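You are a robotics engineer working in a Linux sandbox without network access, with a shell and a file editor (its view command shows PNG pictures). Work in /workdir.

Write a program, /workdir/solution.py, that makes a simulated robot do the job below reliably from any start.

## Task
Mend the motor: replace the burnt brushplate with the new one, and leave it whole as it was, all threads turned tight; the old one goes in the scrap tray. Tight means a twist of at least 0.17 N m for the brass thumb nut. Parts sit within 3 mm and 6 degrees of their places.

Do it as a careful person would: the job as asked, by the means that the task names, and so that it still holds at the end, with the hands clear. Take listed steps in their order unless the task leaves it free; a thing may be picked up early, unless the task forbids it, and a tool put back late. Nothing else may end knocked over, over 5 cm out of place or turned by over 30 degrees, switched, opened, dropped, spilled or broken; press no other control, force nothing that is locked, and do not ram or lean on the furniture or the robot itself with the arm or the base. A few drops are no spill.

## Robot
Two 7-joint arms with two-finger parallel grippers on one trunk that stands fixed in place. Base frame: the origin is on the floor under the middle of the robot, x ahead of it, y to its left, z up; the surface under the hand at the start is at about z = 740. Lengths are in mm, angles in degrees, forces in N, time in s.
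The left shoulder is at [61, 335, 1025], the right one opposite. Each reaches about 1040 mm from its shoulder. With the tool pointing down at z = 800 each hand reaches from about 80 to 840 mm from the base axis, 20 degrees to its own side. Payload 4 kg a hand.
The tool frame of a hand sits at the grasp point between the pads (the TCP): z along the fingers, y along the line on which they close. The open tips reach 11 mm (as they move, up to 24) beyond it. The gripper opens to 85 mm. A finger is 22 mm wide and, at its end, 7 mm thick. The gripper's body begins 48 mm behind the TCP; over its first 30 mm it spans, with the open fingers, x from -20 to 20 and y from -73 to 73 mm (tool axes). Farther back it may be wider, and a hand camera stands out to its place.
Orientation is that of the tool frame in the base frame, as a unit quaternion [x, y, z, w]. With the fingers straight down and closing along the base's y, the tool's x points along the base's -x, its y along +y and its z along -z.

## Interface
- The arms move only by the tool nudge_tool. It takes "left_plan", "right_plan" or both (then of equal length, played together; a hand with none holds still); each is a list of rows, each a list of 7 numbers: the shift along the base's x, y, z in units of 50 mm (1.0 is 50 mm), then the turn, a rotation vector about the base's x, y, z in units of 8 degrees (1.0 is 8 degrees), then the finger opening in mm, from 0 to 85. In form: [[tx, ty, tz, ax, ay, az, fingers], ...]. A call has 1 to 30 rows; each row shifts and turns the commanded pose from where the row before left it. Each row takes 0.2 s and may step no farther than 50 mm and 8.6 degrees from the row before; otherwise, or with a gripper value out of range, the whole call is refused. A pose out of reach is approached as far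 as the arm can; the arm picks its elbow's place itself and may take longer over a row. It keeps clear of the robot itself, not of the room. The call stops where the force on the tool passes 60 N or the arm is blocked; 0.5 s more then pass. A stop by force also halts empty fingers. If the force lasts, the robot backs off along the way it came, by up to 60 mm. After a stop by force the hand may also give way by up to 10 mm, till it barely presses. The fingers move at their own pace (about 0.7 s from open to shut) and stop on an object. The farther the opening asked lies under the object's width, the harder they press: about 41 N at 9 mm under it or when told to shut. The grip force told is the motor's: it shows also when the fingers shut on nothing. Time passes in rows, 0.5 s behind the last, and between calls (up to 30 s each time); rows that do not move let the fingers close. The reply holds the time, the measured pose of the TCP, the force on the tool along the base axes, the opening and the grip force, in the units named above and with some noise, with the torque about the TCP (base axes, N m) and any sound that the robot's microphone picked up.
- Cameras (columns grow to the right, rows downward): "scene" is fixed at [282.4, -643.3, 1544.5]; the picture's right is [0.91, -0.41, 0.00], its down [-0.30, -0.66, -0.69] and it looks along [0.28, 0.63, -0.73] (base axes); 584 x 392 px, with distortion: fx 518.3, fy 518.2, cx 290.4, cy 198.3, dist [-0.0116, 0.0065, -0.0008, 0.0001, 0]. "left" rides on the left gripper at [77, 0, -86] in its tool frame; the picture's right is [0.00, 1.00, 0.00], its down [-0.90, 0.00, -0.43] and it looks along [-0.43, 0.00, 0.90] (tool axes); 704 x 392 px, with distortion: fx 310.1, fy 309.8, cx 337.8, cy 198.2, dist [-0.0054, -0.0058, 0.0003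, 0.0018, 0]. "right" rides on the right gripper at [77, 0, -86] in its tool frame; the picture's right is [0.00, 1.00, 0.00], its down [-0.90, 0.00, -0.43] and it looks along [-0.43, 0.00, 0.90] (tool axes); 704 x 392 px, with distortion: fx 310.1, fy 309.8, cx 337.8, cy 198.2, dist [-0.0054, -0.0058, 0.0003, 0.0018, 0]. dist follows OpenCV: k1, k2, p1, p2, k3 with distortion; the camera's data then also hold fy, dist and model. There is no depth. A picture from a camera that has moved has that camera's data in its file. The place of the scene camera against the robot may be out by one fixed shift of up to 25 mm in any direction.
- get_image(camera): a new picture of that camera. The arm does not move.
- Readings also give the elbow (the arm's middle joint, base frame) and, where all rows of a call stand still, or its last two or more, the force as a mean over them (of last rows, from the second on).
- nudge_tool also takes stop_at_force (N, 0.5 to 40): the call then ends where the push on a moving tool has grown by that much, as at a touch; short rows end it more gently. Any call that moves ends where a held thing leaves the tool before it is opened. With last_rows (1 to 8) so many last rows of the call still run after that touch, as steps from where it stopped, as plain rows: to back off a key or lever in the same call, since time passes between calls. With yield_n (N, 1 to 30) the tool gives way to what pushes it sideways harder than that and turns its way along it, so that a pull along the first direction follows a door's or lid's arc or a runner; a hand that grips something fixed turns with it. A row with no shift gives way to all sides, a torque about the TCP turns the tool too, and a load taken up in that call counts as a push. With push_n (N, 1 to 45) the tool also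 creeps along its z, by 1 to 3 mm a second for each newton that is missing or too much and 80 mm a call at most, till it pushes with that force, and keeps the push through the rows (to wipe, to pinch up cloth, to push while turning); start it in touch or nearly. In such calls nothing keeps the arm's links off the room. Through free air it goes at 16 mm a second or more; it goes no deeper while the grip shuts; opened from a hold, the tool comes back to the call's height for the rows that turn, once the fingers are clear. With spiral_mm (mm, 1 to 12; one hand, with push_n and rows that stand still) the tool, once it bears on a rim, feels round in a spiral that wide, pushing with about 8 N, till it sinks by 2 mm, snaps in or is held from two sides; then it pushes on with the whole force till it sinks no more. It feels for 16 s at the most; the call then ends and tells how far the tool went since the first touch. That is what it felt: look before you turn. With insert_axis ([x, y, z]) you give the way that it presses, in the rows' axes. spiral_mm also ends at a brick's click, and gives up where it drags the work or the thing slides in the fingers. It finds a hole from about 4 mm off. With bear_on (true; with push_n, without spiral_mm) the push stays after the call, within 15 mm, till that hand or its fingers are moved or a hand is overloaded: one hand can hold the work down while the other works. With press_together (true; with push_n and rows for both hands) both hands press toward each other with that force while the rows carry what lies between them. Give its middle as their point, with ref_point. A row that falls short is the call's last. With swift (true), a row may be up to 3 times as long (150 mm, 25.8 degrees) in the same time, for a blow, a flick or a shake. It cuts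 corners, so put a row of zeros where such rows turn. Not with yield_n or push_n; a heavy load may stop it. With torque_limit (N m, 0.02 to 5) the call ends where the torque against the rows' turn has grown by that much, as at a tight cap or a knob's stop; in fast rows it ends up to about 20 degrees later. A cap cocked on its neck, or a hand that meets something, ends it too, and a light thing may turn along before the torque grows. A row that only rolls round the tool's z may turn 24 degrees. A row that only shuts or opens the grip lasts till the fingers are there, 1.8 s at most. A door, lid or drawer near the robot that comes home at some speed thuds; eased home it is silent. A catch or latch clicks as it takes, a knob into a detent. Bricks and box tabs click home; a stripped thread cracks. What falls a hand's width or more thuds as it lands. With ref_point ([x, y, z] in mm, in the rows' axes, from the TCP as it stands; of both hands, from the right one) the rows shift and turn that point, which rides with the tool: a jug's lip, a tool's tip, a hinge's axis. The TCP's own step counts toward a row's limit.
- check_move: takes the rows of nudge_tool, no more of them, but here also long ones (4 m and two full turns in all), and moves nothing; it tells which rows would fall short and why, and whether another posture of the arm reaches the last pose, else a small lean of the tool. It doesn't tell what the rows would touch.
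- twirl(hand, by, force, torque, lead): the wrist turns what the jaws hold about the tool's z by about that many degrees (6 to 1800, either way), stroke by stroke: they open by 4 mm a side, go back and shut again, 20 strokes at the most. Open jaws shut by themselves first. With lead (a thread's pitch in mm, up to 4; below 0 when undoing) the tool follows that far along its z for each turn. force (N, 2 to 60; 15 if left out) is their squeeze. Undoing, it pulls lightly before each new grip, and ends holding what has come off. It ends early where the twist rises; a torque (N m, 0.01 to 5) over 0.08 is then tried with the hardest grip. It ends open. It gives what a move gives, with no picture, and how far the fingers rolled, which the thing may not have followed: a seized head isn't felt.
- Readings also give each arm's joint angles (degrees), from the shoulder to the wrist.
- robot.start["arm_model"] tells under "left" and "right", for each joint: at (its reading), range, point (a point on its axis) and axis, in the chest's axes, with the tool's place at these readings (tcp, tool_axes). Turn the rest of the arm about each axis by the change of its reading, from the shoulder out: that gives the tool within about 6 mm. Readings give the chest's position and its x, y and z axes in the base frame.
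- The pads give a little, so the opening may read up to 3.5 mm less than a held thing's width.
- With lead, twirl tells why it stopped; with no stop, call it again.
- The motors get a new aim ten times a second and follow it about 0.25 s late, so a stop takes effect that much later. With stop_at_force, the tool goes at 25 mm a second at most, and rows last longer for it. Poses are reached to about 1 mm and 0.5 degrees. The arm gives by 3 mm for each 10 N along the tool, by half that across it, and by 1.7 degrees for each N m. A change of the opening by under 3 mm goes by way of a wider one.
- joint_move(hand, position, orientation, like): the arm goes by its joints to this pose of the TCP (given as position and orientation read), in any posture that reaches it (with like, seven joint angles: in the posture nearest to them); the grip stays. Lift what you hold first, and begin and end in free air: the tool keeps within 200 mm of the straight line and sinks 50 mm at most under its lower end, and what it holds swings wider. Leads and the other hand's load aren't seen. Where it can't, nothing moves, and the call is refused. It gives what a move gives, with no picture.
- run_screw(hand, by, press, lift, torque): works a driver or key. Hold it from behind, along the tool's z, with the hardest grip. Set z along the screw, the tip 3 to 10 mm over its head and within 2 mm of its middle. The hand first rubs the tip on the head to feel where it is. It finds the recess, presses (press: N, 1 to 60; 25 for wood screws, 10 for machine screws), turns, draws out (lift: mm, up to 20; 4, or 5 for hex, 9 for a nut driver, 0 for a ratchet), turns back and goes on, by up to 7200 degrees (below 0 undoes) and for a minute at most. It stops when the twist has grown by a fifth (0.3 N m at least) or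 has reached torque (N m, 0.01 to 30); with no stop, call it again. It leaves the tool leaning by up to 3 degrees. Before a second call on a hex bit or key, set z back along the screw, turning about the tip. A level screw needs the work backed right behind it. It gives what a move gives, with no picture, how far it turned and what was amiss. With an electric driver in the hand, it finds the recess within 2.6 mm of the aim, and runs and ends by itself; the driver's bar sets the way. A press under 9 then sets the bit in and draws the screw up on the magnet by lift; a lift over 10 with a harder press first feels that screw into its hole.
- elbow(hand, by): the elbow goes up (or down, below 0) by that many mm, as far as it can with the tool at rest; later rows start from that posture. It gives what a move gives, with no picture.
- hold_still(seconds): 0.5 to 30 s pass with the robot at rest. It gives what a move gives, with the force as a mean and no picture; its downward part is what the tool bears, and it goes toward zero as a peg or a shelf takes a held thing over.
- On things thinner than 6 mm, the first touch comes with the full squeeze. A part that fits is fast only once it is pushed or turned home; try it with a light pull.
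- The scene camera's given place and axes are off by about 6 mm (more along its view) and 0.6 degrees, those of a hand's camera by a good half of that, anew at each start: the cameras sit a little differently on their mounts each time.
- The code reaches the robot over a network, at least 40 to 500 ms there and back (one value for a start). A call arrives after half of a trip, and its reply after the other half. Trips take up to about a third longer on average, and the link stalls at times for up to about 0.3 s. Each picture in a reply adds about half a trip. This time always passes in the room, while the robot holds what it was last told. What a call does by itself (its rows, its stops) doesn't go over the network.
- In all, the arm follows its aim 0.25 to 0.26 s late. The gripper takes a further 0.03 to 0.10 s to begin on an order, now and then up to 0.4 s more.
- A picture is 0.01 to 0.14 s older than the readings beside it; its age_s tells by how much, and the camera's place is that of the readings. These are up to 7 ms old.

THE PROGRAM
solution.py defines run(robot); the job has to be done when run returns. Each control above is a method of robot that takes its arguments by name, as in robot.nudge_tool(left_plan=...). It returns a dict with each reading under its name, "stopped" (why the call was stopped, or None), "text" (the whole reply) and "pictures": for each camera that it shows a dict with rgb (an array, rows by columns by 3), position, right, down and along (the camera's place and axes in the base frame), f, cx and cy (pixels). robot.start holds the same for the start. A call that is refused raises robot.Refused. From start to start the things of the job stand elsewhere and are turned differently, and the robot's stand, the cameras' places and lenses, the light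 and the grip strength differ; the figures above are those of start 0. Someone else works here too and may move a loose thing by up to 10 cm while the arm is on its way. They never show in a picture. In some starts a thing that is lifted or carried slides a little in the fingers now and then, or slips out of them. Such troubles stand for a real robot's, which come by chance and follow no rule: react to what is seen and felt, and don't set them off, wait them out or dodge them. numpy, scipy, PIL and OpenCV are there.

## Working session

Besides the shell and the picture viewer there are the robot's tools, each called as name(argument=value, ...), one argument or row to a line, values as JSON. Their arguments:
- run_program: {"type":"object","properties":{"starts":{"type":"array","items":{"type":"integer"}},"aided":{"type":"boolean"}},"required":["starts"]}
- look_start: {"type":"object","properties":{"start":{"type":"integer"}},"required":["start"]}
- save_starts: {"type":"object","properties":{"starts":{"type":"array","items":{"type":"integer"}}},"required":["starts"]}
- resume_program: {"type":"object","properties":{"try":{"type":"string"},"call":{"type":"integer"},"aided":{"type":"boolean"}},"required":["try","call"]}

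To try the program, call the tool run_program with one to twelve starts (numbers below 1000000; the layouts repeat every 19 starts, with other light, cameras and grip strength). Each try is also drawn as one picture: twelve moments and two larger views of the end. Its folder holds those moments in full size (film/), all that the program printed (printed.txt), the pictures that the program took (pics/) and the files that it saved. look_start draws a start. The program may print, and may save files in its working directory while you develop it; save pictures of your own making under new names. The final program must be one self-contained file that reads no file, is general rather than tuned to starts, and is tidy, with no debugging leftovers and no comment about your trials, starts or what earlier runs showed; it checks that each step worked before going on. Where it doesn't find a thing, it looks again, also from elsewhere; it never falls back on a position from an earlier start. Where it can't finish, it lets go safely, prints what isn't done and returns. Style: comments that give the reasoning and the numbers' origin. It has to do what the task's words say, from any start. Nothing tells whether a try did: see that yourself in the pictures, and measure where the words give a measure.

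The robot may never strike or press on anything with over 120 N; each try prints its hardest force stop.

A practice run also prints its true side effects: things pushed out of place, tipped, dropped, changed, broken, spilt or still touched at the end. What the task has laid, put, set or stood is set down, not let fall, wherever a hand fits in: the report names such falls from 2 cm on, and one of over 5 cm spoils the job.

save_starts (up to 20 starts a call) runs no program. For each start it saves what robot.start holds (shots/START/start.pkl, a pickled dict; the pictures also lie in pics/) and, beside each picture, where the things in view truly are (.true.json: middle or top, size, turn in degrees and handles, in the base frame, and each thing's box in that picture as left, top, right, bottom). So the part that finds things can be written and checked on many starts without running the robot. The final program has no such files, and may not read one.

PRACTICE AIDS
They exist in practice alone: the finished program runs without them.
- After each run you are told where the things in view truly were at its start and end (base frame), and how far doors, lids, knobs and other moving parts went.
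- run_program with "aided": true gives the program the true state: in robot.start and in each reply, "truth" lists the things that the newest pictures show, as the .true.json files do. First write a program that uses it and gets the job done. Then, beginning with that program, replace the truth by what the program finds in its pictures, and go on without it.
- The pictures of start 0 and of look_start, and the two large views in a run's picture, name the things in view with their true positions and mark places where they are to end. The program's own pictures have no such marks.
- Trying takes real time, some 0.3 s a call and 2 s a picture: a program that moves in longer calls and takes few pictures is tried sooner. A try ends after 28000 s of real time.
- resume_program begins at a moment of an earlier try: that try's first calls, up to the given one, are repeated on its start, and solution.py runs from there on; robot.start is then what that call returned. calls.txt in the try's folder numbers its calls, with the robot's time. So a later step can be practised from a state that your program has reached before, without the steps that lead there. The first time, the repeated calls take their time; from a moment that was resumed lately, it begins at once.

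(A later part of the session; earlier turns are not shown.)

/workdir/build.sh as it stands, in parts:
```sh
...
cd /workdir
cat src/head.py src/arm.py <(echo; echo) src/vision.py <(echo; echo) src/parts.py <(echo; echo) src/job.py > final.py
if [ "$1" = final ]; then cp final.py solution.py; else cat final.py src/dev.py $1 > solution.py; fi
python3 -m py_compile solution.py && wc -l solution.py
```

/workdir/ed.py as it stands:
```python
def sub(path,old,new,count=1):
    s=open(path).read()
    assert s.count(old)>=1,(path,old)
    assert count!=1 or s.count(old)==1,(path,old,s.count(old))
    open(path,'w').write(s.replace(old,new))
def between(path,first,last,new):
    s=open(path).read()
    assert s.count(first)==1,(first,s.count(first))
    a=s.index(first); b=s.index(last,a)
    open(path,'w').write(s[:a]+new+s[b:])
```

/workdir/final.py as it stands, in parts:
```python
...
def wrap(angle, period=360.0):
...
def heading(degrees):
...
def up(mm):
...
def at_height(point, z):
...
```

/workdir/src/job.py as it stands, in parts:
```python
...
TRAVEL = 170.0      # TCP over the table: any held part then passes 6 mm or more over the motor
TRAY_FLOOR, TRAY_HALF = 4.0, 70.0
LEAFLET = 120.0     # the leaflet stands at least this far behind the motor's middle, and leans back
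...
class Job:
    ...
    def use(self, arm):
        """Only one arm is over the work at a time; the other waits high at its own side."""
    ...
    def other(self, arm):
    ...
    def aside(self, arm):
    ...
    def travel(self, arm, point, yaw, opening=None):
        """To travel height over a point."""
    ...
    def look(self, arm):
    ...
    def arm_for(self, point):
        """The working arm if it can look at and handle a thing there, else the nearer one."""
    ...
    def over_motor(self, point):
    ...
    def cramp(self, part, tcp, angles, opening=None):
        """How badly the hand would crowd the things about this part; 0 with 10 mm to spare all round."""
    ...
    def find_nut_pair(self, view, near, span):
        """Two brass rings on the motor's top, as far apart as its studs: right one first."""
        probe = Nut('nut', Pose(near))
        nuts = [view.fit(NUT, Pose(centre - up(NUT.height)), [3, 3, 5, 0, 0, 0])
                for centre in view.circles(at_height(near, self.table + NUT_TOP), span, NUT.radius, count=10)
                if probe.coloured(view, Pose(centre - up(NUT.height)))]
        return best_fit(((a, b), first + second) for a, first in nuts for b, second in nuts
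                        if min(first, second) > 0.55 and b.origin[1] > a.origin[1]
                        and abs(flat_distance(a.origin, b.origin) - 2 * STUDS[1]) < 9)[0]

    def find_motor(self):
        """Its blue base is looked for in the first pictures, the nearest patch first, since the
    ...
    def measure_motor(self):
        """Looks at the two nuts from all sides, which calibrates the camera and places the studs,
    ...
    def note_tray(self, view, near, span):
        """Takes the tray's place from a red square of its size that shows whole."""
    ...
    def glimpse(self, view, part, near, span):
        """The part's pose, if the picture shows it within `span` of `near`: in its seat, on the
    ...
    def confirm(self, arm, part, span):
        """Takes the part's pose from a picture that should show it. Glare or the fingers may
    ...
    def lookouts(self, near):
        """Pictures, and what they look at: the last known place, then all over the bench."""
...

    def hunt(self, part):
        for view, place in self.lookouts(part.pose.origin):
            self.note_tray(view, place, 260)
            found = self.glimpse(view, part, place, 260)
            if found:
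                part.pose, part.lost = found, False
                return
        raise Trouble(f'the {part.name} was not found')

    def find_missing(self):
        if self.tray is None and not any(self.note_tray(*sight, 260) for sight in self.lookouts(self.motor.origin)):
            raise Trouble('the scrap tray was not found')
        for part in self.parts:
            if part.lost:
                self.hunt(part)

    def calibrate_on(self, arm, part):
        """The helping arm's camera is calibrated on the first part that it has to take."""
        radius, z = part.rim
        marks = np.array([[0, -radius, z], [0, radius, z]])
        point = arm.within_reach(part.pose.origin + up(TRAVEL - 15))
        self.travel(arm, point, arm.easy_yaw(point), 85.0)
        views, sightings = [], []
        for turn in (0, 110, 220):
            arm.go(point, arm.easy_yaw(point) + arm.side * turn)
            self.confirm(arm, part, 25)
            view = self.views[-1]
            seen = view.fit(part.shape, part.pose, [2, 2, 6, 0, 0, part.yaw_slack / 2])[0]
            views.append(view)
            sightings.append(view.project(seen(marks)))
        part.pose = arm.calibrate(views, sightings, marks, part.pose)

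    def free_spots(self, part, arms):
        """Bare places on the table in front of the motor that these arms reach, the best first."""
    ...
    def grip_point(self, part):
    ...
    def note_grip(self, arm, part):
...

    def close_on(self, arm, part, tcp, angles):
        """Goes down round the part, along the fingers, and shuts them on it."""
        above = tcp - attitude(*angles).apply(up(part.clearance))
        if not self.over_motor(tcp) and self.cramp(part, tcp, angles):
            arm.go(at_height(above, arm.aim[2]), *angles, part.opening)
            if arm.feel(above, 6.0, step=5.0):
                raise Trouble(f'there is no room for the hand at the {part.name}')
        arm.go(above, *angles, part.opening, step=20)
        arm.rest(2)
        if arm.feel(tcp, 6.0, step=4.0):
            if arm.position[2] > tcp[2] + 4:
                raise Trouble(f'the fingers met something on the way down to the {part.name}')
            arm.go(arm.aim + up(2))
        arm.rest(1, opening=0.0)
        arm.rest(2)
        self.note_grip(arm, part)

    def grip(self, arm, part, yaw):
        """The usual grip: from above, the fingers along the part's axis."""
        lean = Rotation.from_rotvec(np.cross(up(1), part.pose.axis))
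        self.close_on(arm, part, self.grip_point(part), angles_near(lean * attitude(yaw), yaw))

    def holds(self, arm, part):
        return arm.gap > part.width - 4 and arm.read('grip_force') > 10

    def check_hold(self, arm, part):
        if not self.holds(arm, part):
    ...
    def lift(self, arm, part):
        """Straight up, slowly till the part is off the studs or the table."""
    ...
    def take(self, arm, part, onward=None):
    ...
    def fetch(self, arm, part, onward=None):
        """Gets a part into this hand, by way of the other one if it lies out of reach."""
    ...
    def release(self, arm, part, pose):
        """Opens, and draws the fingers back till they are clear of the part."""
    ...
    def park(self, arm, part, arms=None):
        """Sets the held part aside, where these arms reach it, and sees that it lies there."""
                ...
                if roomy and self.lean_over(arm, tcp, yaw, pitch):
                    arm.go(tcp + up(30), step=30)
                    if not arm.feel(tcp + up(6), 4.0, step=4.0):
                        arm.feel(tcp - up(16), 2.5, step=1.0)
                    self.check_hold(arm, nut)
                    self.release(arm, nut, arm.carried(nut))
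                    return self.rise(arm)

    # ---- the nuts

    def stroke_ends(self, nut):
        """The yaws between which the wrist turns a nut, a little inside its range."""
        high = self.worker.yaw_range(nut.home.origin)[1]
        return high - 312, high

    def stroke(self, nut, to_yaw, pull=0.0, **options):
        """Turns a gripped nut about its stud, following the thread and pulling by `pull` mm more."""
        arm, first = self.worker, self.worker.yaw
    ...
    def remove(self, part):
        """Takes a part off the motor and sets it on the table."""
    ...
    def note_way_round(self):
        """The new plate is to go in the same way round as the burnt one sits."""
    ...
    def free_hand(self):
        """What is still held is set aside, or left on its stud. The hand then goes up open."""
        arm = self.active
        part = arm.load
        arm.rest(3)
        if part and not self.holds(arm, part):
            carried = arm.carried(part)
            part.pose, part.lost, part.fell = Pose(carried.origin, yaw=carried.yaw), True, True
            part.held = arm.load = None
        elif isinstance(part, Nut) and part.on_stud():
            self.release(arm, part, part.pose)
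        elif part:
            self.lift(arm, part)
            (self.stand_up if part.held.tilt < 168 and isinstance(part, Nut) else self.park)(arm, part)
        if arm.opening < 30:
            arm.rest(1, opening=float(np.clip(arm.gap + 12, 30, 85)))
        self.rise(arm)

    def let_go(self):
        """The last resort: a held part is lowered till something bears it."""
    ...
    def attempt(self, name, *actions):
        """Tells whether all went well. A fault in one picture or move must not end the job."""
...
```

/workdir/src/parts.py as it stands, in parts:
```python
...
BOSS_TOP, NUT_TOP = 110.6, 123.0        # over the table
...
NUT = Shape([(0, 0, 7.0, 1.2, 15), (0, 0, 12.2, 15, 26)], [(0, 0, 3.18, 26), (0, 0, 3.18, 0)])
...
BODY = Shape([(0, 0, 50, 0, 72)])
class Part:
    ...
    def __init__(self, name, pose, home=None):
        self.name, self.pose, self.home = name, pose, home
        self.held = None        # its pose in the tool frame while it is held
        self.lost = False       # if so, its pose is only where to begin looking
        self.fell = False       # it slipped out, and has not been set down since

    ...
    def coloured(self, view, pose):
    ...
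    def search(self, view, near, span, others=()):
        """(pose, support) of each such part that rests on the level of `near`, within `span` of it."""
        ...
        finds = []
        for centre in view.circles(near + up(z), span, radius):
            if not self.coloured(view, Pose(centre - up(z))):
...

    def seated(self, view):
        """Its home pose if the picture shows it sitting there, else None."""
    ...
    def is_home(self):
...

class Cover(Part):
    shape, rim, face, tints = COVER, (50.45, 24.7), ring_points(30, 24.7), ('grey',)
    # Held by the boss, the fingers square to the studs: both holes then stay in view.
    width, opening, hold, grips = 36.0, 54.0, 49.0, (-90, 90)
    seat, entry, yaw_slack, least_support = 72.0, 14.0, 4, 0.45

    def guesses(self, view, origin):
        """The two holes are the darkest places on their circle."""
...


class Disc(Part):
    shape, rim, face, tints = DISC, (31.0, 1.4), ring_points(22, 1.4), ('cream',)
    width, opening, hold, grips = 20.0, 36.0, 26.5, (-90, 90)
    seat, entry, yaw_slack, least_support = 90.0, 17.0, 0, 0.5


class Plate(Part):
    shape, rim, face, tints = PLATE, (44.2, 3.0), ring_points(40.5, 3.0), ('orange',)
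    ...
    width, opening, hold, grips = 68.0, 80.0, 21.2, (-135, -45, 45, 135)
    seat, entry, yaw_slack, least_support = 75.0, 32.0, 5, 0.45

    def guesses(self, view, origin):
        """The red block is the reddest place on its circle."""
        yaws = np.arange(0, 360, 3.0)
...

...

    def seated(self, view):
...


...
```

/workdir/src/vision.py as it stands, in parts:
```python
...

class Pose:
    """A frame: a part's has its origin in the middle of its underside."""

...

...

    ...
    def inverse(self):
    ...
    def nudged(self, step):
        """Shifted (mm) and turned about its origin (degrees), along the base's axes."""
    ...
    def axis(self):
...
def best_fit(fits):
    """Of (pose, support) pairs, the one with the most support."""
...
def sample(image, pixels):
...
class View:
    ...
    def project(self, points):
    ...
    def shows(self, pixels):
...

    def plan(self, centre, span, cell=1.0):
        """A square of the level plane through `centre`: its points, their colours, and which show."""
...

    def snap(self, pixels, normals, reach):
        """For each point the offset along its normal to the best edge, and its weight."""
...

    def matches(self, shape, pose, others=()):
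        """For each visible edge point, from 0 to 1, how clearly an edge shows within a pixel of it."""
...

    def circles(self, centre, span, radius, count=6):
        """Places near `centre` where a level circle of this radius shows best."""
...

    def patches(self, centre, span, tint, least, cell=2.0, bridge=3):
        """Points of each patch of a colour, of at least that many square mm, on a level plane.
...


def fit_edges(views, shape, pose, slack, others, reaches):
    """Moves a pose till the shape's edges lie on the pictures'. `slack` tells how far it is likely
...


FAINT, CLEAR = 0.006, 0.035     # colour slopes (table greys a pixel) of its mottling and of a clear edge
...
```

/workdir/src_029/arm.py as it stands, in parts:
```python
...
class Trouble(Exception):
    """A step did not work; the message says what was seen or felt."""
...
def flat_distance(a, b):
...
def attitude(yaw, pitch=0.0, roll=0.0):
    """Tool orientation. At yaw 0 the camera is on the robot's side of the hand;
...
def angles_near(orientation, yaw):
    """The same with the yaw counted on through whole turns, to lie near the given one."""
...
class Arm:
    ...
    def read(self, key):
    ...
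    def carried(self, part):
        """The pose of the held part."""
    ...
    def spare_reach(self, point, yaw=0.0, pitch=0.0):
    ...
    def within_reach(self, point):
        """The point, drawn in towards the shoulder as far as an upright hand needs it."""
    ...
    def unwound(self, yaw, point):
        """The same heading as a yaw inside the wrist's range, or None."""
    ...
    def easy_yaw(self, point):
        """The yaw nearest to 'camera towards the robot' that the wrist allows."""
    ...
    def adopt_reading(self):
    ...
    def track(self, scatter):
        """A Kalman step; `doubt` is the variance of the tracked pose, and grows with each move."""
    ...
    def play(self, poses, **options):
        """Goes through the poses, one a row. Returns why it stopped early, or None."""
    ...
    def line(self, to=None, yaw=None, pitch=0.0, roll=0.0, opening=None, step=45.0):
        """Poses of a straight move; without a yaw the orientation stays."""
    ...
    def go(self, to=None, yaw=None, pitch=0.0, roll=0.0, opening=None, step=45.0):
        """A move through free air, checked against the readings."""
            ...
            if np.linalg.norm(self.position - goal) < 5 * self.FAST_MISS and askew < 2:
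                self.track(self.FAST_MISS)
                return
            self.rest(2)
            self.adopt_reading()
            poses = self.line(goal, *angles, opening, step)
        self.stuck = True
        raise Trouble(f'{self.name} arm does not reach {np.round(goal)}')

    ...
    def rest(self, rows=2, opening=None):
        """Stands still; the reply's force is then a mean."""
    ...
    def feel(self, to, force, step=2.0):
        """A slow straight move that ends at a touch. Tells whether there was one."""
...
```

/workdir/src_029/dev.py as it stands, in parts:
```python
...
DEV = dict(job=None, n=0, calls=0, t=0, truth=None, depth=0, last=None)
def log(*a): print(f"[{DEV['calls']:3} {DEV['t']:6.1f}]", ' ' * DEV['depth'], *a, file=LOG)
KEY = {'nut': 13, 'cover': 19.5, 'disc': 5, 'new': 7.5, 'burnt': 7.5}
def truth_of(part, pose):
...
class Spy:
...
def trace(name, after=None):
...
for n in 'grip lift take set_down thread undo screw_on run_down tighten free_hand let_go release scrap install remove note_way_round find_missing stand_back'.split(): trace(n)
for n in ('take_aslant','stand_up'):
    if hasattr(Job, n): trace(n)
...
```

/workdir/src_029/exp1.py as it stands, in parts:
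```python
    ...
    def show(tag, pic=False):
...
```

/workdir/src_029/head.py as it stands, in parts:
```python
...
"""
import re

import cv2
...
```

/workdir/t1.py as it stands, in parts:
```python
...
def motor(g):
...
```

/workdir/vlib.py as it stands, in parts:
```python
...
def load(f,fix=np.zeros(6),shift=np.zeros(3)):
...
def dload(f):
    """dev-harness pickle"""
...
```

View /workdir/v/a.png

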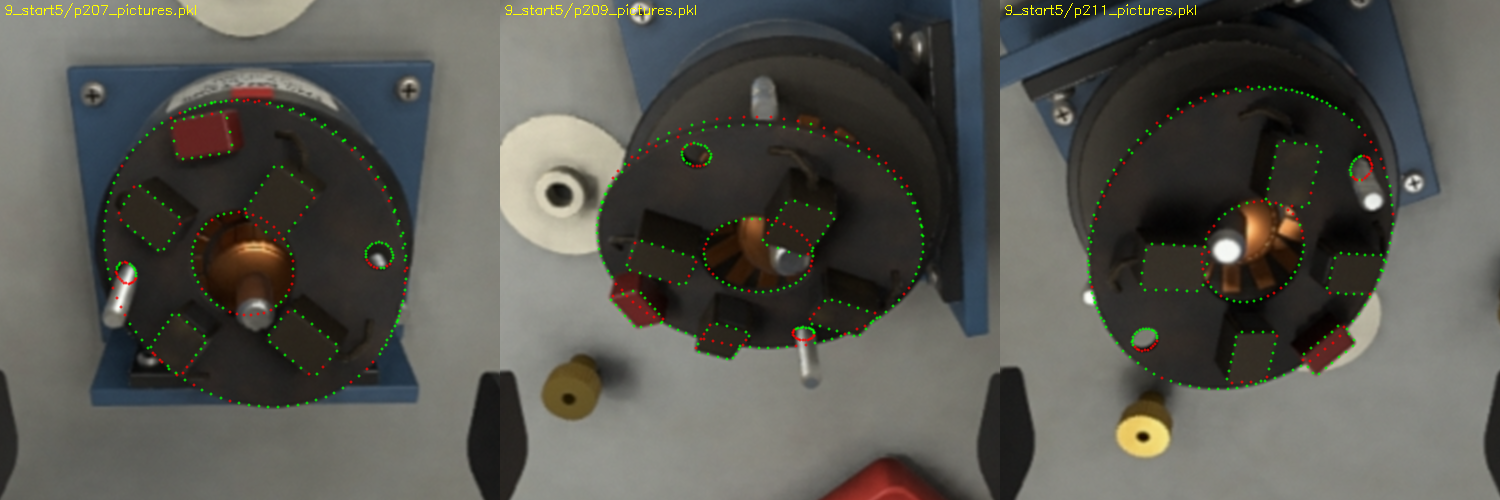

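```bash
cd /workdir && python3 - <<'E'
from ed import *
between('src/vision.py','''    def plan(self, centre''','''    def snap(''','''    def plan(self, centre, span, cell=1.0, lean=LEVEL):
        """A square of a plane through `centre`: its points, their colours, and which show."""
        steps = np.arange(-span, span + cell / 2, cell)
        points = np.stack(np.meshgrid(steps, steps, indexing='ij'), -1) @ lean.as_matrix().T[:2] + centre
        pixels = self.project(points)
        return points, sample(self.colour, pixels), self.shows(pixels)

''')
between('src/vision.py','''    def circles(''','''    def patches(''','''    def ring_scores(self, centre, span, radius, cell=1.0, lean=LEVEL):
        """The points of a plane near `centre`, and how well a circle of this radius shows round each."""
        points, colour, shown = self.plan(centre, span + radius + 3 * cell, cell, lean)
        colour = cv2.GaussianBlur(colour, (0, 0), 0.8)
        gx, gy = np.gradient(colour, axis=(0, 1))
        xx, yy, xy = (gx * gx).mean(-1), (gy * gy).mean(-1), (gx * gy).mean(-1)
        scale = cv2.erode(shown.astype(np.uint8), np.ones((5, 5))) / (xx + yy + (2 * FAINT) ** 2)
        x, y = np.mgrid[(slice(-int(radius / cell) - 3, int(radius / cell) + 4),) * 2]
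        ring, twice = np.exp(-(np.hypot(x, y) - radius / cell) ** 2 / 1.5), 2 * np.arctan2(y, x)
        score = (cv2.filter2D(((xx - yy) * scale).astype(np.float32), -1, ring * np.cos(twice))
                 + cv2.filter2D((2 * xy * scale).astype(np.float32), -1, ring * np.sin(twice))) / ring.sum()
        return points, score * (np.linalg.norm(points - centre, axis=-1) <= span)

    def circles(self, centre, span, radius, count=6, cell=1.0):
        """Places near `centre` where a level circle of this radius shows best."""
        points, score = self.ring_scores(centre, span, radius, cell)
        peaks = (score == cv2.dilate(score, np.ones((7, 7)))) & (score > 0.15)
        return points[peaks][np.argsort(-score[peaks])[:count]]

''')
sub('src/vision.py','''class Pose:
''','''LEVEL = Rotation.identity()


class Pose:
''')
E
cat > t46.py <<'E'
from vlib import *
import time, multiprocessing as mp
cv2.setNumThreads(1)
KIND=dict(cover=Cover,disc=Disc,burnt=BurntPlate,new=Plate)
OVER=Rotation.from_euler('y',180,degrees=True)
LEANS=[LEVEL]+[Rotation.from_rotvec(12*k*heading(a),degrees=True) for k in (1,2,3) for a in np.arange(0,360,60/k)]
def merit(part,views,pose,others):
    return np.mean([(v.matches(part.shape,pose,others)-0.3).sum() for v in views])/(20+1.6*part.rim[0])
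def tumbled(part,views,near,span,others):
    radius,z=part.rim
    def fitted(pose,slack,reaches):
        pose=fit_edges(views,part.shape,pose,slack,others,reaches); return pose,merit(part,views,pose,others)
    rims=[]
    for lean in LEANS:
        for h in range(-30,31,6):
            maps=[v.ring_scores(near+up(h),span,radius,2.0,lean) for v in views]
            score=sum(m[1] for m in maps)
            rim=Pose(maps[0][0].reshape(-1,3)[score.argmax()],lean)
            rims.append((score.max(),rim))
    rims=[rim for _,rim in sorted(rims,key=lambda r:-r[0]) if any(part.coloured(v,rim*Pose(up(-z))) for v in views)][:12]
    out=[]
    for side in (Pose(up(-z)),Pose(up(0),OVER)):
        pose,s=best_fit(fitted(rim*side,[5,5,8,12,12,0],(7,5,3,2)) for rim in rims)
        if pose and part.yaw_slack:
            pose=max((pose*Pose([0,0,0],yaw=a) for a in range(0,360,4)),key=lambda p:merit(part,views,p,others))
        out.append(fitted(pose,[3,3,5,8,8,part.yaw_slack],(5,3,2,2)) if pose else (None,0))
    return out
def one(g):
    vs=[dload(f) for f in g['files']]
    if MODE=='multi': vs=vs[-4:-1] if len(vs)>=5 else vs[-2:]
    else: vs=[min(vs[:1]+vs[-1:],key=lambda v:np.linalg.norm(v.project(g['c'])-[340,160]))]
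    v=vs[0]; t=time.process_time()
    part=KIND[g['key']]('x',Pose(g['c']))
    near=v.motor(up(105)) if g['c'][2]>810 else at_height(g['c']+[8,5,0],v.table+25)
    o=tumbled(part,vs,near,40,[(BODY,v.motor)])
    return [(None,0,0,s) if p is None else (p,p(up(part.shape.height/2))-g['c'],p.tilt,s) for p,s in o],time.process_time()-t,np.round(v.project(g['c']))
MODE=sys.argv[2]
if __name__=='__main__':
    gs=[g for g in pickle.load(open('groups.pkl','rb')) if g['key'] in sys.argv[1]]
    with mp.Pool(2) as p: res=p.map(one,gs,1)
    good=0
    np.set_printoptions(precision=1)
    for g,(o,t,n) in zip(gs,res):
        k=int(o[1][3]>o[0][3]); ok=o[k][0] is not None and np.linalg.norm(o[k][1])<(4 if MODE=='multi' else 20) and (MODE=='one' or abs(o[k][2]-g['tilt'])<5); good+=ok
        yaw=wrap(o[k][0].yaw-g['yaw']-90) if o[k][0] else 0
        if not ok or o[k][3]<1.0 or o[k][3]-o[1-k][3]<0.15 and MODE=='multi': print('ok ' if ok else 'BAD',g['files'][0][9:21],g['key'],'tilt',g['tilt'],'z',g['c'][2],'|',*[f"{x[1]} {x[2]:.0f} s{x[3]:.2f} |" for x in o],f'yaw {yaw:.0f} {n} {t:.1f}s')
    print(good,len(gs),np.mean([r[1] for r in res]))
E
time python3 t46.py coverdiscburntnew multi;  python3 t46.py coverdiscburntnew one
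```

```text
BAD start1/p262_ burnt tilt 0 z 747.0 | [-0.4  0.2  2.7] 2 s0.57 | [ -0.6   0.1 -10. ] 178 s0.61 | yaw 177 [347. 275.] 12.1s
BAD start13/p112 cover tilt 54 z 792.0 | [ 6.9  4.4 -5.2] 36 s-0.03 | [ 13.7   8.1 -16. ] 145 s0.03 | yaw -133 [344. 168.] 18.3s
BAD start14/p210 disc tilt 0 z 745.0 | [39.3 -1.  60.7] 35 s-0.14 | [43.  -7.3 54.5] 145 s-0.15 | yaw 126 [331. -58.] 5.9s
BAD start16/p112 cover tilt 2 z 761.0 | [ 20.6   0.3 -19.9] 41 s-0.08 | [ 10.5   3.7 -25.8] 145 s0.12 | yaw -141 [583.  35.] 11.7s
BAD start16/p195 disc tilt 0 z 745.0 | 0 0 s0.00 | 0 0 s0.00 | yaw 0 [244. -33.] 4.8s
BAD start5/p114_ cover tilt 180 z 759.0 | [-8.4 -7.5 -0.8] 41 s-0.10 | [  0.2  -2.  -11.9] 146 s-0.05 | yaw 119 [502. 300.] 18.6s
ok  start8/p113_ cover tilt 166 z 763.0 | [ 0.6 -3.6  8.3] 19 s0.13 | [ 0.4  1.3 -2. ] 166 s0.58 | yaw 28 [332. 156.] 16.2s
40 46 14.90424920665217
BAD start0/p268_ burnt tilt 180 z 747.0 | 0 0 s0.00 | 0 0 s0.00 | yaw 0 [ 248. -105.] 3.2s
ok  start0/p327_ new tilt 150 z 763.0 | [-5.4  0.5 10.2] 31 s0.80 | [ 0.6  0.1 -0.4] 150 s0.99 | yaw -1 [284.  21.] 4.2s
ok  start1/p111_ cover tilt 165 z 764.0 | [ 16.9 -23.  -38.9] 9 s0.50 | [ -0.4  -3.4 -18. ] 167 s0.81 | yaw -177 [197. 199.] 4.3s
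ok  start1/p262_ burnt tilt 0 z 747.0 | [-0.6  0.3  3.3] 3 s0.55 | [ -1.    0.1 -10.3] 180 s0.75 | yaw -3 [348. 254.] 4.7s
BAD start12/p112 cover tilt 170 z 762.0 | [ 11.2  -9.6 -35.1] 38 s0.25 | [  0.6  -6.  -36.6] 145 s0.41 | yaw 152 [310.   8.] 4.5s
ok  start13/p112 cover tilt 54 z 792.0 | [-5.9 -6.7 -3.7] 15 s0.19 | [ 14.1   9.  -59.2] 139 s0.08 | yaw 167 [292. 127.] 4.7s
BAD start13/p273 burnt tilt 179 z 748.0 | 0 0 s0.00 | 0 0 s0.00 | yaw 0 [ 239. -154.] 2.8s
BAD start13/p421 new tilt 14 z 758.0 | 0 0 s0.00 | 0 0 s0.00 | yaw 0 [ 312. -180.] 3.0s
ok  start14/p113 cover tilt 180 z 759.0 | [ 2.  -6.3 -1.5] 3 s0.47 | [  2.6  -6.3 -13.4] 177 s0.96 | yaw 146 [161. 114.] 4.8s
BAD start14/p210 disc tilt 0 z 745.0 | [39.3 -1.  60.7] 35 s-0.17 | [43.  -7.3 54.5] 145 s-0.18 | yaw 126 [331. -58.] 3.1s
BAD start16/p195 disc tilt 0 z 745.0 | 0 0 s0.00 | 0 0 s0.00 | yaw 0 [416. -88.] 2.4s
BAD start16/p319 burnt tilt 180 z 747.0 | 0 0 s0.00 | 0 0 s0.00 | yaw 0 [346. -43.] 2.9s
BAD start5/p114_ cover tilt 180 z 759.0 | [  6.5   9.7 -17.7] 1 s0.23 | [  8.4  11.1 -32.8] 178 s0.16 | yaw -7 [679. 234.] 4.5s
ok  start5/p205_ burnt tilt 22 z 839.0 | [-5.4  4.5 24.9] 8 s0.04 | [-2.   4.4  1.6] 144 s0.25 | yaw 51 [330. 180.] 5.3s
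38 46 4.246686971152175
real	6m0.336s
user	11m36.747s
sys	0m2.247s
```

```bash
cd /workdir && python3 - <<'E'
from ed import *
# ---- vision
between('src/vision.py','''    def ring_scores(''','''    def patches(''','''    def ring_scores(self, centre, span, radius, cell, lean):
        """The points of a plane near `centre`, and how well a circle of this radius shows round each."""
        points, colour, shown = self.plan(centre, span + radius + 3 * cell, cell, lean)
        colour = cv2.GaussianBlur(colour, (0, 0), 0.8)
        gx, gy = np.gradient(colour, axis=(0, 1))
        xx, yy, xy = (gx * gx).mean(-1), (gy * gy).mean(-1), (gx * gy).mean(-1)
        scale = cv2.erode(shown.astype(np.uint8), np.ones((5, 5))) / (xx + yy + (2 * FAINT) ** 2)
        x, y = np.mgrid[(slice(-int(radius / cell) - 3, int(radius / cell) + 4),) * 2]
        ring, twice = np.exp(-(np.hypot(x, y) - radius / cell) ** 2 / 1.5), 2 * np.arctan2(y, x)
        return points, (cv2.filter2D(((xx - yy) * scale).astype(np.float32), -1, ring * np.cos(twice))
                        + cv2.filter2D((2 * xy * scale).astype(np.float32), -1, ring * np.sin(twice))) / ring.sum()

''')
sub('src/vision.py','''def fit_edges(views''','''def find_circles(views, centre, span, radius, count=6, cell=1.0, lean=LEVEL):
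    """(middle, score) of the circles of this radius that show best on a plane, near `centre`."""
    points, scores = zip(*(view.ring_scores(centre, span, radius, cell, lean) for view in views))
    points, score = points[0], np.mean(scores, axis=0)
    peaks = ((score == cv2.dilate(score, np.ones((7, 7)))) & (score > 0.15)
             & (np.linalg.norm(points - centre, axis=-1) <= span))
    return sorted(zip(points[peaks], score[peaks]), key=lambda peak: -peak[1])[:count]


def fit_edges(views''')
sub('src/vision.py','LEVEL = Rotation.identity()\n',"LEVEL, UPSIDE_DOWN = Rotation.identity(), Rotation.from_euler('y', 180, degrees=True)\n")
# ---- parts
sub('src/parts.py','for centre in view.circles(near + up(z), span, radius):','for centre, _ in find_circles([view], near + up(z), span, radius):')
sub('src/parts.py','''class Cover(Part):
''','''class Flat(Part):
    """The parts that are threaded on. One that falls across the motor's edge may come to rest
    leaning or upside down. `any_grips` then lists the yaws that hold it at all, and `underside`
    tells how it is gripped from below (see Underside)."""

    any_grips = range(0, 360, 15)
    leans = [LEVEL] + [Rotation.from_rotvec(tilt * heading(direction), degrees=True)
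                       for tilt in (12, 24, 36) for direction in range(0, 360, 720 // tilt)]

    def tumbled(self, views, near, span, leans, others):
        """(pose, merit) of the part either way up, its rim within `span` of `near` and 30 mm of
        that level. The merit counts the edge points that are found against those that are not,
        so the side that explains more of the pictures wins; a true find has 0.6 to 2."""
        radius, z = self.rim

        def merit(pose):
            return np.mean([(view.matches(self.shape, pose, others) - 0.3).sum() for view in views]) / (2 * radius)

        def fitted(pose, yaw_slack):
            pose = fit_edges(views, self.shape, pose, [5, 5, 8, 12, 12, yaw_slack], others, (7, 5, 3, 2, 2))
            return pose, merit(pose)

        rims = [(Pose(centre, lean), score) for lean in leans for height in range(-30, 31, 6)
                for centre, score in find_circles(views, near + up(height), span, radius, 3, 2.0, lean)]
        rims = (rim for rim, _ in sorted(rims, key=lambda found: -found[1])
                if any(self.coloured(view, rim * Pose(up(-z))) for view in views))
        rims, finds = list(itertools.islice(rims, 12)), []
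        for side in (Pose(up(-z)), Pose(up(0), UPSIDE_DOWN)):
            pose = best_fit(fitted(rim * side, 0) for rim in rims)[0]
            if pose:
                pose = max((pose * Pose(up(0), yaw=yaw) for yaw in range(0, 360, 4)), key=merit)
                # The cover's inner and outer rims can be taken for each other, at another height.
                finds += [fitted(pose.nudged([0, 0, rise, 0, 0, 0]), self.yaw_slack) for rise in (-5, 0, 5)]
        return best_fit(finds)


class Underside(Part):
    """A flat part that lies on its face, as a thing to be gripped `offset` mm from its axis.
    Its frame is that of the grip, with z up."""

    grips = any_grips = (0, 180)

    def __init__(self, part, turn):
        self.width, self.opening, self.hold, offset = part.underside
        self.shape, self.seat, self.entry = part.shape, part.seat, part.entry
        self.frame = Pose(up(part.shape.height), UPSIDE_DOWN) * Pose(offset * heading(turn + 90), yaw=turn)
        super().__init__(part.name, part.pose * self.frame)
        self.fell = True


class Cover(Flat):
''')
sub('src/parts.py','''    seat, entry, yaw_slack, least_support = 72.0, 14.0, 4, 0.45
''','''    seat, entry, yaw_slack, least_support = 72.0, 14.0, 4, 0.45
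    underside = 4.5, 26.0, 49.0, 48.5       # by the wall of the cup
''')
sub('src/parts.py','class Disc(Part):','class Disc(Flat):')
sub('src/parts.py','''    seat, entry, yaw_slack, least_support = 90.0, 17.0, 0, 0.5
''','''    seat, entry, yaw_slack, least_support = 90.0, 17.0, 0, 0.5
    underside = 62.0, 78.0, 20.8, 0.0       # across the rim
''')
sub('src/parts.py','class Plate(Part):','class Plate(Flat):')
sub('src/parts.py','''    seat, entry, yaw_slack, least_support = 75.0, 32.0, 5, 0.45
''','''    seat, entry, yaw_slack, least_support = 75.0, 32.0, 5, 0.45
    any_grips = grips
    underside = 34.0, 47.6, 29.0, 27.2      # one finger in the middle hole, between two brushes
''')
sub('src/parts.py','''        self.fell = False       # it slipped out, and has not been set down since''','''        self.fell = False       # it slipped out or was knocked, and has not been set down since''')
sub('src/head.py','import re\n','import itertools\nimport re\n')
# ---- arm
sub('src/arm.py','''                self.track(self.FAST_MISS)
                return
            self.rest(2)
            self.adopt_reading()
''','''                self.track(self.FAST_MISS)
                return
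            self.rest(2)
            self.adopt_reading()
            if np.linalg.norm(self.read('wrist_force')) > 10:
                raise Trouble(f'{self.name} arm meets something at {np.round(self.position)}')
''')
# ---- job
sub('src/job.py','''                for centre in view.circles(at_height(near, self.table + NUT_TOP), span, NUT.radius, count=10)''','''                for centre, _ in find_circles([view], at_height(near, self.table + NUT_TOP), span, NUT.radius, 10)''')
between('src/job.py','''    def hunt(self, part):''','''    def find_missing''','''    def hunt(self, part):
        tumbled = part.fell and isinstance(part, Flat)
        for view, place in self.lookouts(part.pose.origin):
            self.note_tray(view, place, 260)
            found = self.find_tumbled(view, part, place) if tumbled else self.glimpse(view, part, place, 260)
            if found:
                part.pose = found
                if tumbled and not self.lies_handy(part):
                    self.rescue(part)
                part.lost = False
                return
        part.fell = True
        raise Trouble(f'the {part.name} was not found')

''')
sub('src/job.py','''    def calibrate_on(self, arm, part):
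        """The helping arm's camera is calibrated on the first part that it has to take."""
        radius, z = part.rim
        marks = np.array([[0, -radius, z], [0, radius, z]])
        point = arm.within_reach(part.pose.origin + up(TRAVEL - 15))
        self.travel(arm, point, arm.easy_yaw(point), 85.0)
        views, sightings = [], []
        for turn in (0, 110, 220):
            arm.go(point, arm.easy_yaw(point) + arm.side * turn)
            self.confirm(arm, part, 25)
''','''    def turn_round(self, arm, point):
        """Stops with the open hand at three yaws, which brings its camera round the point."""
        point = arm.within_reach(point)
        self.travel(arm, point, arm.easy_yaw(point), 85.0)
        for turn in (0, 110, 220):
            yield arm.go(point, arm.easy_yaw(point) + arm.side * turn)

    def calibrate_on(self, arm, part):
        """The helping arm's camera is calibrated when it is first needed, on a part on the table."""
        radius, z = part.rim
        marks = np.array([[0, -radius, z], [0, radius, z]])
        views, sightings = [], []
        for _ in self.turn_round(arm, part.pose.origin + up(TRAVEL - 15)):
            self.confirm(arm, part, 25)
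''')
between('src/job.py','''    def close_on(self''','''    def holds(self''','''    def close_on(self, arm, part, tcp, angles):
        """Goes down round the part, along the fingers, and shuts them on it."""
        along = attitude(*angles).apply(up(1))
        above = tcp - part.clearance * along
        if part.fell or not self.over_motor(tcp) and self.cramp(part, tcp, angles):
            arm.go(at_height(above, max(arm.aim[2], above[2])), *angles, part.opening)
            if arm.feel(above, 6.0, step=5.0):
                raise Trouble(f'there is no room for the hand at the {part.name}')
        arm.go(above, *angles, part.opening, step=20)
        arm.rest(2)
        if arm.feel(tcp, 6.0, step=4.0):
            if (tcp - arm.position) @ along > 4:
                raise Trouble(f'the fingers met something on the way to the {part.name}')
            arm.go(arm.aim - 2 * along)
        arm.rest(1, opening=0.0)
        arm.rest(2)
        self.note_grip(arm, part)

    def grip_angles(self, part, yaw):
        """From above, with the fingers along the part's axis."""
        return angles_near(Rotation.from_rotvec(np.cross(up(1), part.pose.axis)) * attitude(yaw), yaw)

    def grip(self, arm, part, yaw):
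        self.close_on(arm, part, self.grip_point(part), self.grip_angles(part, yaw))

''')
sub('src/job.py','''        return arm.gap > part.width - 4 and''','''        return arm.gap > max(part.width - 4, 1.5) and''')
sub('src/job.py','''    # ---- the nuts
''','''    # ---- a flat part that has fallen

    def find_tumbled(self, view, part, place):
        """Its pose, if it lies where this picture suggests, or on the motor."""
        rough, merit = part.tumbled([view], at_height(place, self.table + 30), 260, [LEVEL], [(BODY, self.motor)])
        places = [at_height(rough.origin, self.table + 30)] if merit > 0.2 else []
        if flat_distance(place, self.motor.origin) < 140:
            places.append(self.motor(up(105)))
        places.sort(key=lambda other: flat_distance(other, place))
        return next(filter(None, (self.survey(part, other) for other in places)), None)

    def survey(self, part, place):
        """One picture leaves the height and the lean in doubt; three from all sides settle them."""
        arm = self.use(self.arm_for(place))
        if not arm.calibrated:
            standing = [other for other in self.parts if not other.lost and other.pose.tilt < 4
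                        and other.pose.origin[2] < self.table + 2]
            self.calibrate_on(arm, min(standing, key=lambda other: flat_distance(other.pose.origin, arm.shoulder)))
        point = [min(place[0], self.motor.origin[0] + LEAFLET), place[1], place[2] / 2 + self.table / 2 + 170]
        views = [self.look(arm) for _ in self.turn_round(arm, point)]
        if all(part.seated(view) for view in views):
            return part.seated(views[0])
        pose, merit = part.tumbled(views, place, 45, part.leans, [(BODY, self.motor)])
        return pose if merit > 0.45 else None

    def lies_handy(self, part):
        """In its seat, or level on the table or in the tray with room for each of its usual grips."""
        roomy = all(self.cramp(part, self.grip_point(part), [part.pose.yaw + grip]) < 8 for grip in part.grips)
        return part.is_home() or part.pose.tilt < 4 and part.pose.origin[2] < self.table + TRAY_FLOOR + 3 and roomy

    def rescue(self, part):
        """Takes the part as it lies, by the grip with the most room, and sets it down in the open."""
        arm = self.active
        sides = [part] if part.pose.tilt < 90 else [
            Underside(part, turn) for turn in range(0, 360, 90 if isinstance(part, Plate) else 30)]
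        grips = [(side, arm.unwound(side.pose.yaw + grip, side.pose.origin)) for side in sides for grip in side.any_grips]

        def cost(grip):
            """Room counts most; then a high grip, with both fingers equally far from the table."""
            side, yaw = grip
            tcp, angles = self.grip_point(side), self.grip_angles(side, yaw)
            beyond = max(0.0, -arm.spare_reach(tcp + up(40), *angles[:2]))
            return self.cramp(side, tcp, angles) + beyond + 0.1 * (abs(angles[2]) + part.pose.origin[2] - tcp[2])

        side, yaw = min((grip for grip in grips if grip[1] is not None), key=cost)
        if side.pose.tilt > 45 or cost((side, yaw)) > 35:
            raise Trouble(f'the hand cannot get at the {part.name}')
        self.travel(arm, at_height(self.grip_point(side), arm.aim[2]), yaw)
        self.grip(arm, side, yaw)
        self.lift(arm, side)
        if side is not part:
            arm = self.turn_over(arm, side, part)
        self.park(arm, part)

    def turn_over(self, giver, underside, part):
        """The hands lie level and face each other, and the empty one takes the part by its top.
        Its fingers stand 45 degrees from the giver's, as a plate's holders do. Returns that arm."""
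        taker, middle = self.other(giver), np.array([420.0, 0.0, self.table + 260])
        try:
            for arm in (giver, taker):
                self.travel(arm, self.aside(arm), 180 * arm.side)
                arm.go(middle + [0, 150 * arm.side, 0], 180 * arm.side, 45 * (arm is taker), 90 * arm.side)
            giver.go(middle)
            self.check_hold(giver, underside)
            part.pose = giver.carried(underside) * underside.frame.inverse()
            self.close_on(taker, part, part.pose(up(part.hold)), taker.angles)
            self.release(giver, underside, underside.pose)
            self.active = taker
        finally:
            if taker.load is None:
                taker.rest(1, opening=part.opening)
            for arm in (taker, giver):
                arm.go(middle + [0, 150 * arm.side, 0])
            for arm in (taker, giver):
                arm.go(self.aside(arm), 180 * arm.side)
        self.check_hold(taker, part)
        return taker

    # ---- the nuts
''')
sub('src/job.py','''        elif part:
            self.lift(arm, part)
''','''        elif isinstance(part, Underside):
            spot = next(self.free_spots(part, [arm]))
            self.travel(arm, spot, arm.easy_yaw(spot))
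            self.let_go()
        elif part:
            self.lift(arm, part)
''')
sub('src/dev.py',"for n in ('take_aslant','stand_up'):","""trace('survey', lambda j, a, p, r: truth_of(p, r))
for n in ('take_aslant','stand_up','rescue','turn_over'):""")
E
cat > src/exp7.py <<'E'


def run(robot):
    """Practice only: lets the flat parts go near or on the motor, and leaves the rest to the recovery."""
    job = DEV['job'] = Job(Spy(robot))
    rng = np.random.default_rng(int(abs(robot.start['left_position'][1]) * 10) + SEED)
    job.find_motor(); job.measure_motor(); job.find_missing()
    arm = job.worker
    def retry(name, step, n=4):
        return job.attempt(name, step) or any(job.attempt(name, job.free_hand, job.find_missing, step) for _ in range(n))
    for nut in job.nuts:
        if not retry('nut', lambda: job.remove(nut)): return
    def truth(part):
        key = [k for k in KEY if k in part.name][0]
        c = [t for t in DEV['truth'] or [] if key in t['name'] and 'centre' in t]
        return c[0] if c else None
    for part in (job.cover, job.disc, job.old, job.new):
        if part is job.old: job.note_way_round()
        for number in range(DROPS + 1):
            if not retry('fetch ' + part.name, lambda: job.fetch(arm, part), 2):
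                print('NOT FETCHED', part.name); return
            if number == DROPS:
                retry('park', lambda: job.park(arm, part)); break
            far = arm.within_reach(job.motor(up(TRAVEL)) + 170 * heading(rng.uniform(110, 250)))
            mode = rng.choice(['out', 'in', 'still'])
            if mode == 'still':
                off = rng.uniform(1, 12) if rng.random() < 0.6 else rng.uniform(12, 60)
                job.travel(arm, job.motor(up(TRAVEL)) + off * heading(rng.uniform(90, 270)), arm.yaw)
                poses, k = arm.line() * 4, round(off)
                arm.play([(p, a, part.opening) for p, a, o in poses])
            else:
                ends = [job.motor(up(TRAVEL)), far][::1 if mode == 'out' else -1]
                job.travel(arm, ends[0], arm.yaw)
                poses = arm.line(ends[1]); poses += poses[-1:] * 3
                k = int(rng.integers(0, 2)) if ends[1] is far else int(rng.integers(1, 5))
                arm.play([(p, a, o if i < k else part.opening) for i, (p, a, o) in enumerate(poses)])
            part.held = arm.load = None
            part.pose, part.lost, part.fell = Pose(arm.aim), True, True
            n = DEV['calls']
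            t = None
            for dx, dy in ((-60, 0), (-60, 170), (-60, -170), (-200, 0)):
                point = arm.within_reach(job.motor.origin + [dx, dy, 235])
                job.travel(arm, point, arm.easy_yaw(point), 85.0); job.look(arm)
                t = truth(part)
                if t: break
            if not t or t['centre'][2] < 700: print('REST', part.name, 'gone'); part.lost = False; part.pose = Pose([0, 0, 0]); break
            log('DROPPED', part.name, t['centre'], t['tilt'])
            ok = any(job.attempt('recover', job.free_hand, job.find_missing) for _ in range(3))
            print('REST', part.name, 'call', n, mode, k, np.array(t['centre']) - job.motor.origin, 'tilt', t['tilt'], 'RECOVERED' if ok else 'LOST', DEV['calls'] - n)
            if not ok:
                if job.over_motor(t['centre']): return
                job.attempt('free', job.free_hand)
                part.lost = False; part.pose = Pose(at_height(t['centre'], job.table)); break
SEED, DROPS = 1, 2
E
./build.sh src/exp7.py
```

```text
1908 solution.py
```

```bash
cd /workdir && python3 - <<'E'
from ed import *
sub('src/job.py','''            self.release(giver, underside, underside.pose)
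            self.active = taker
''','''            self.active = taker
            self.release(giver, underside, underside.pose)
''')
sub('src/job.py','''            arm = self.turn_over(arm, side, part)
        self.park(arm, part)
''','''            arm = self.turn_over(arm, side, part)
        self.park(arm, part, [arm, self.worker])
''')
E
./build.sh src/exp7.py
```

```text
1908 solution.py
```

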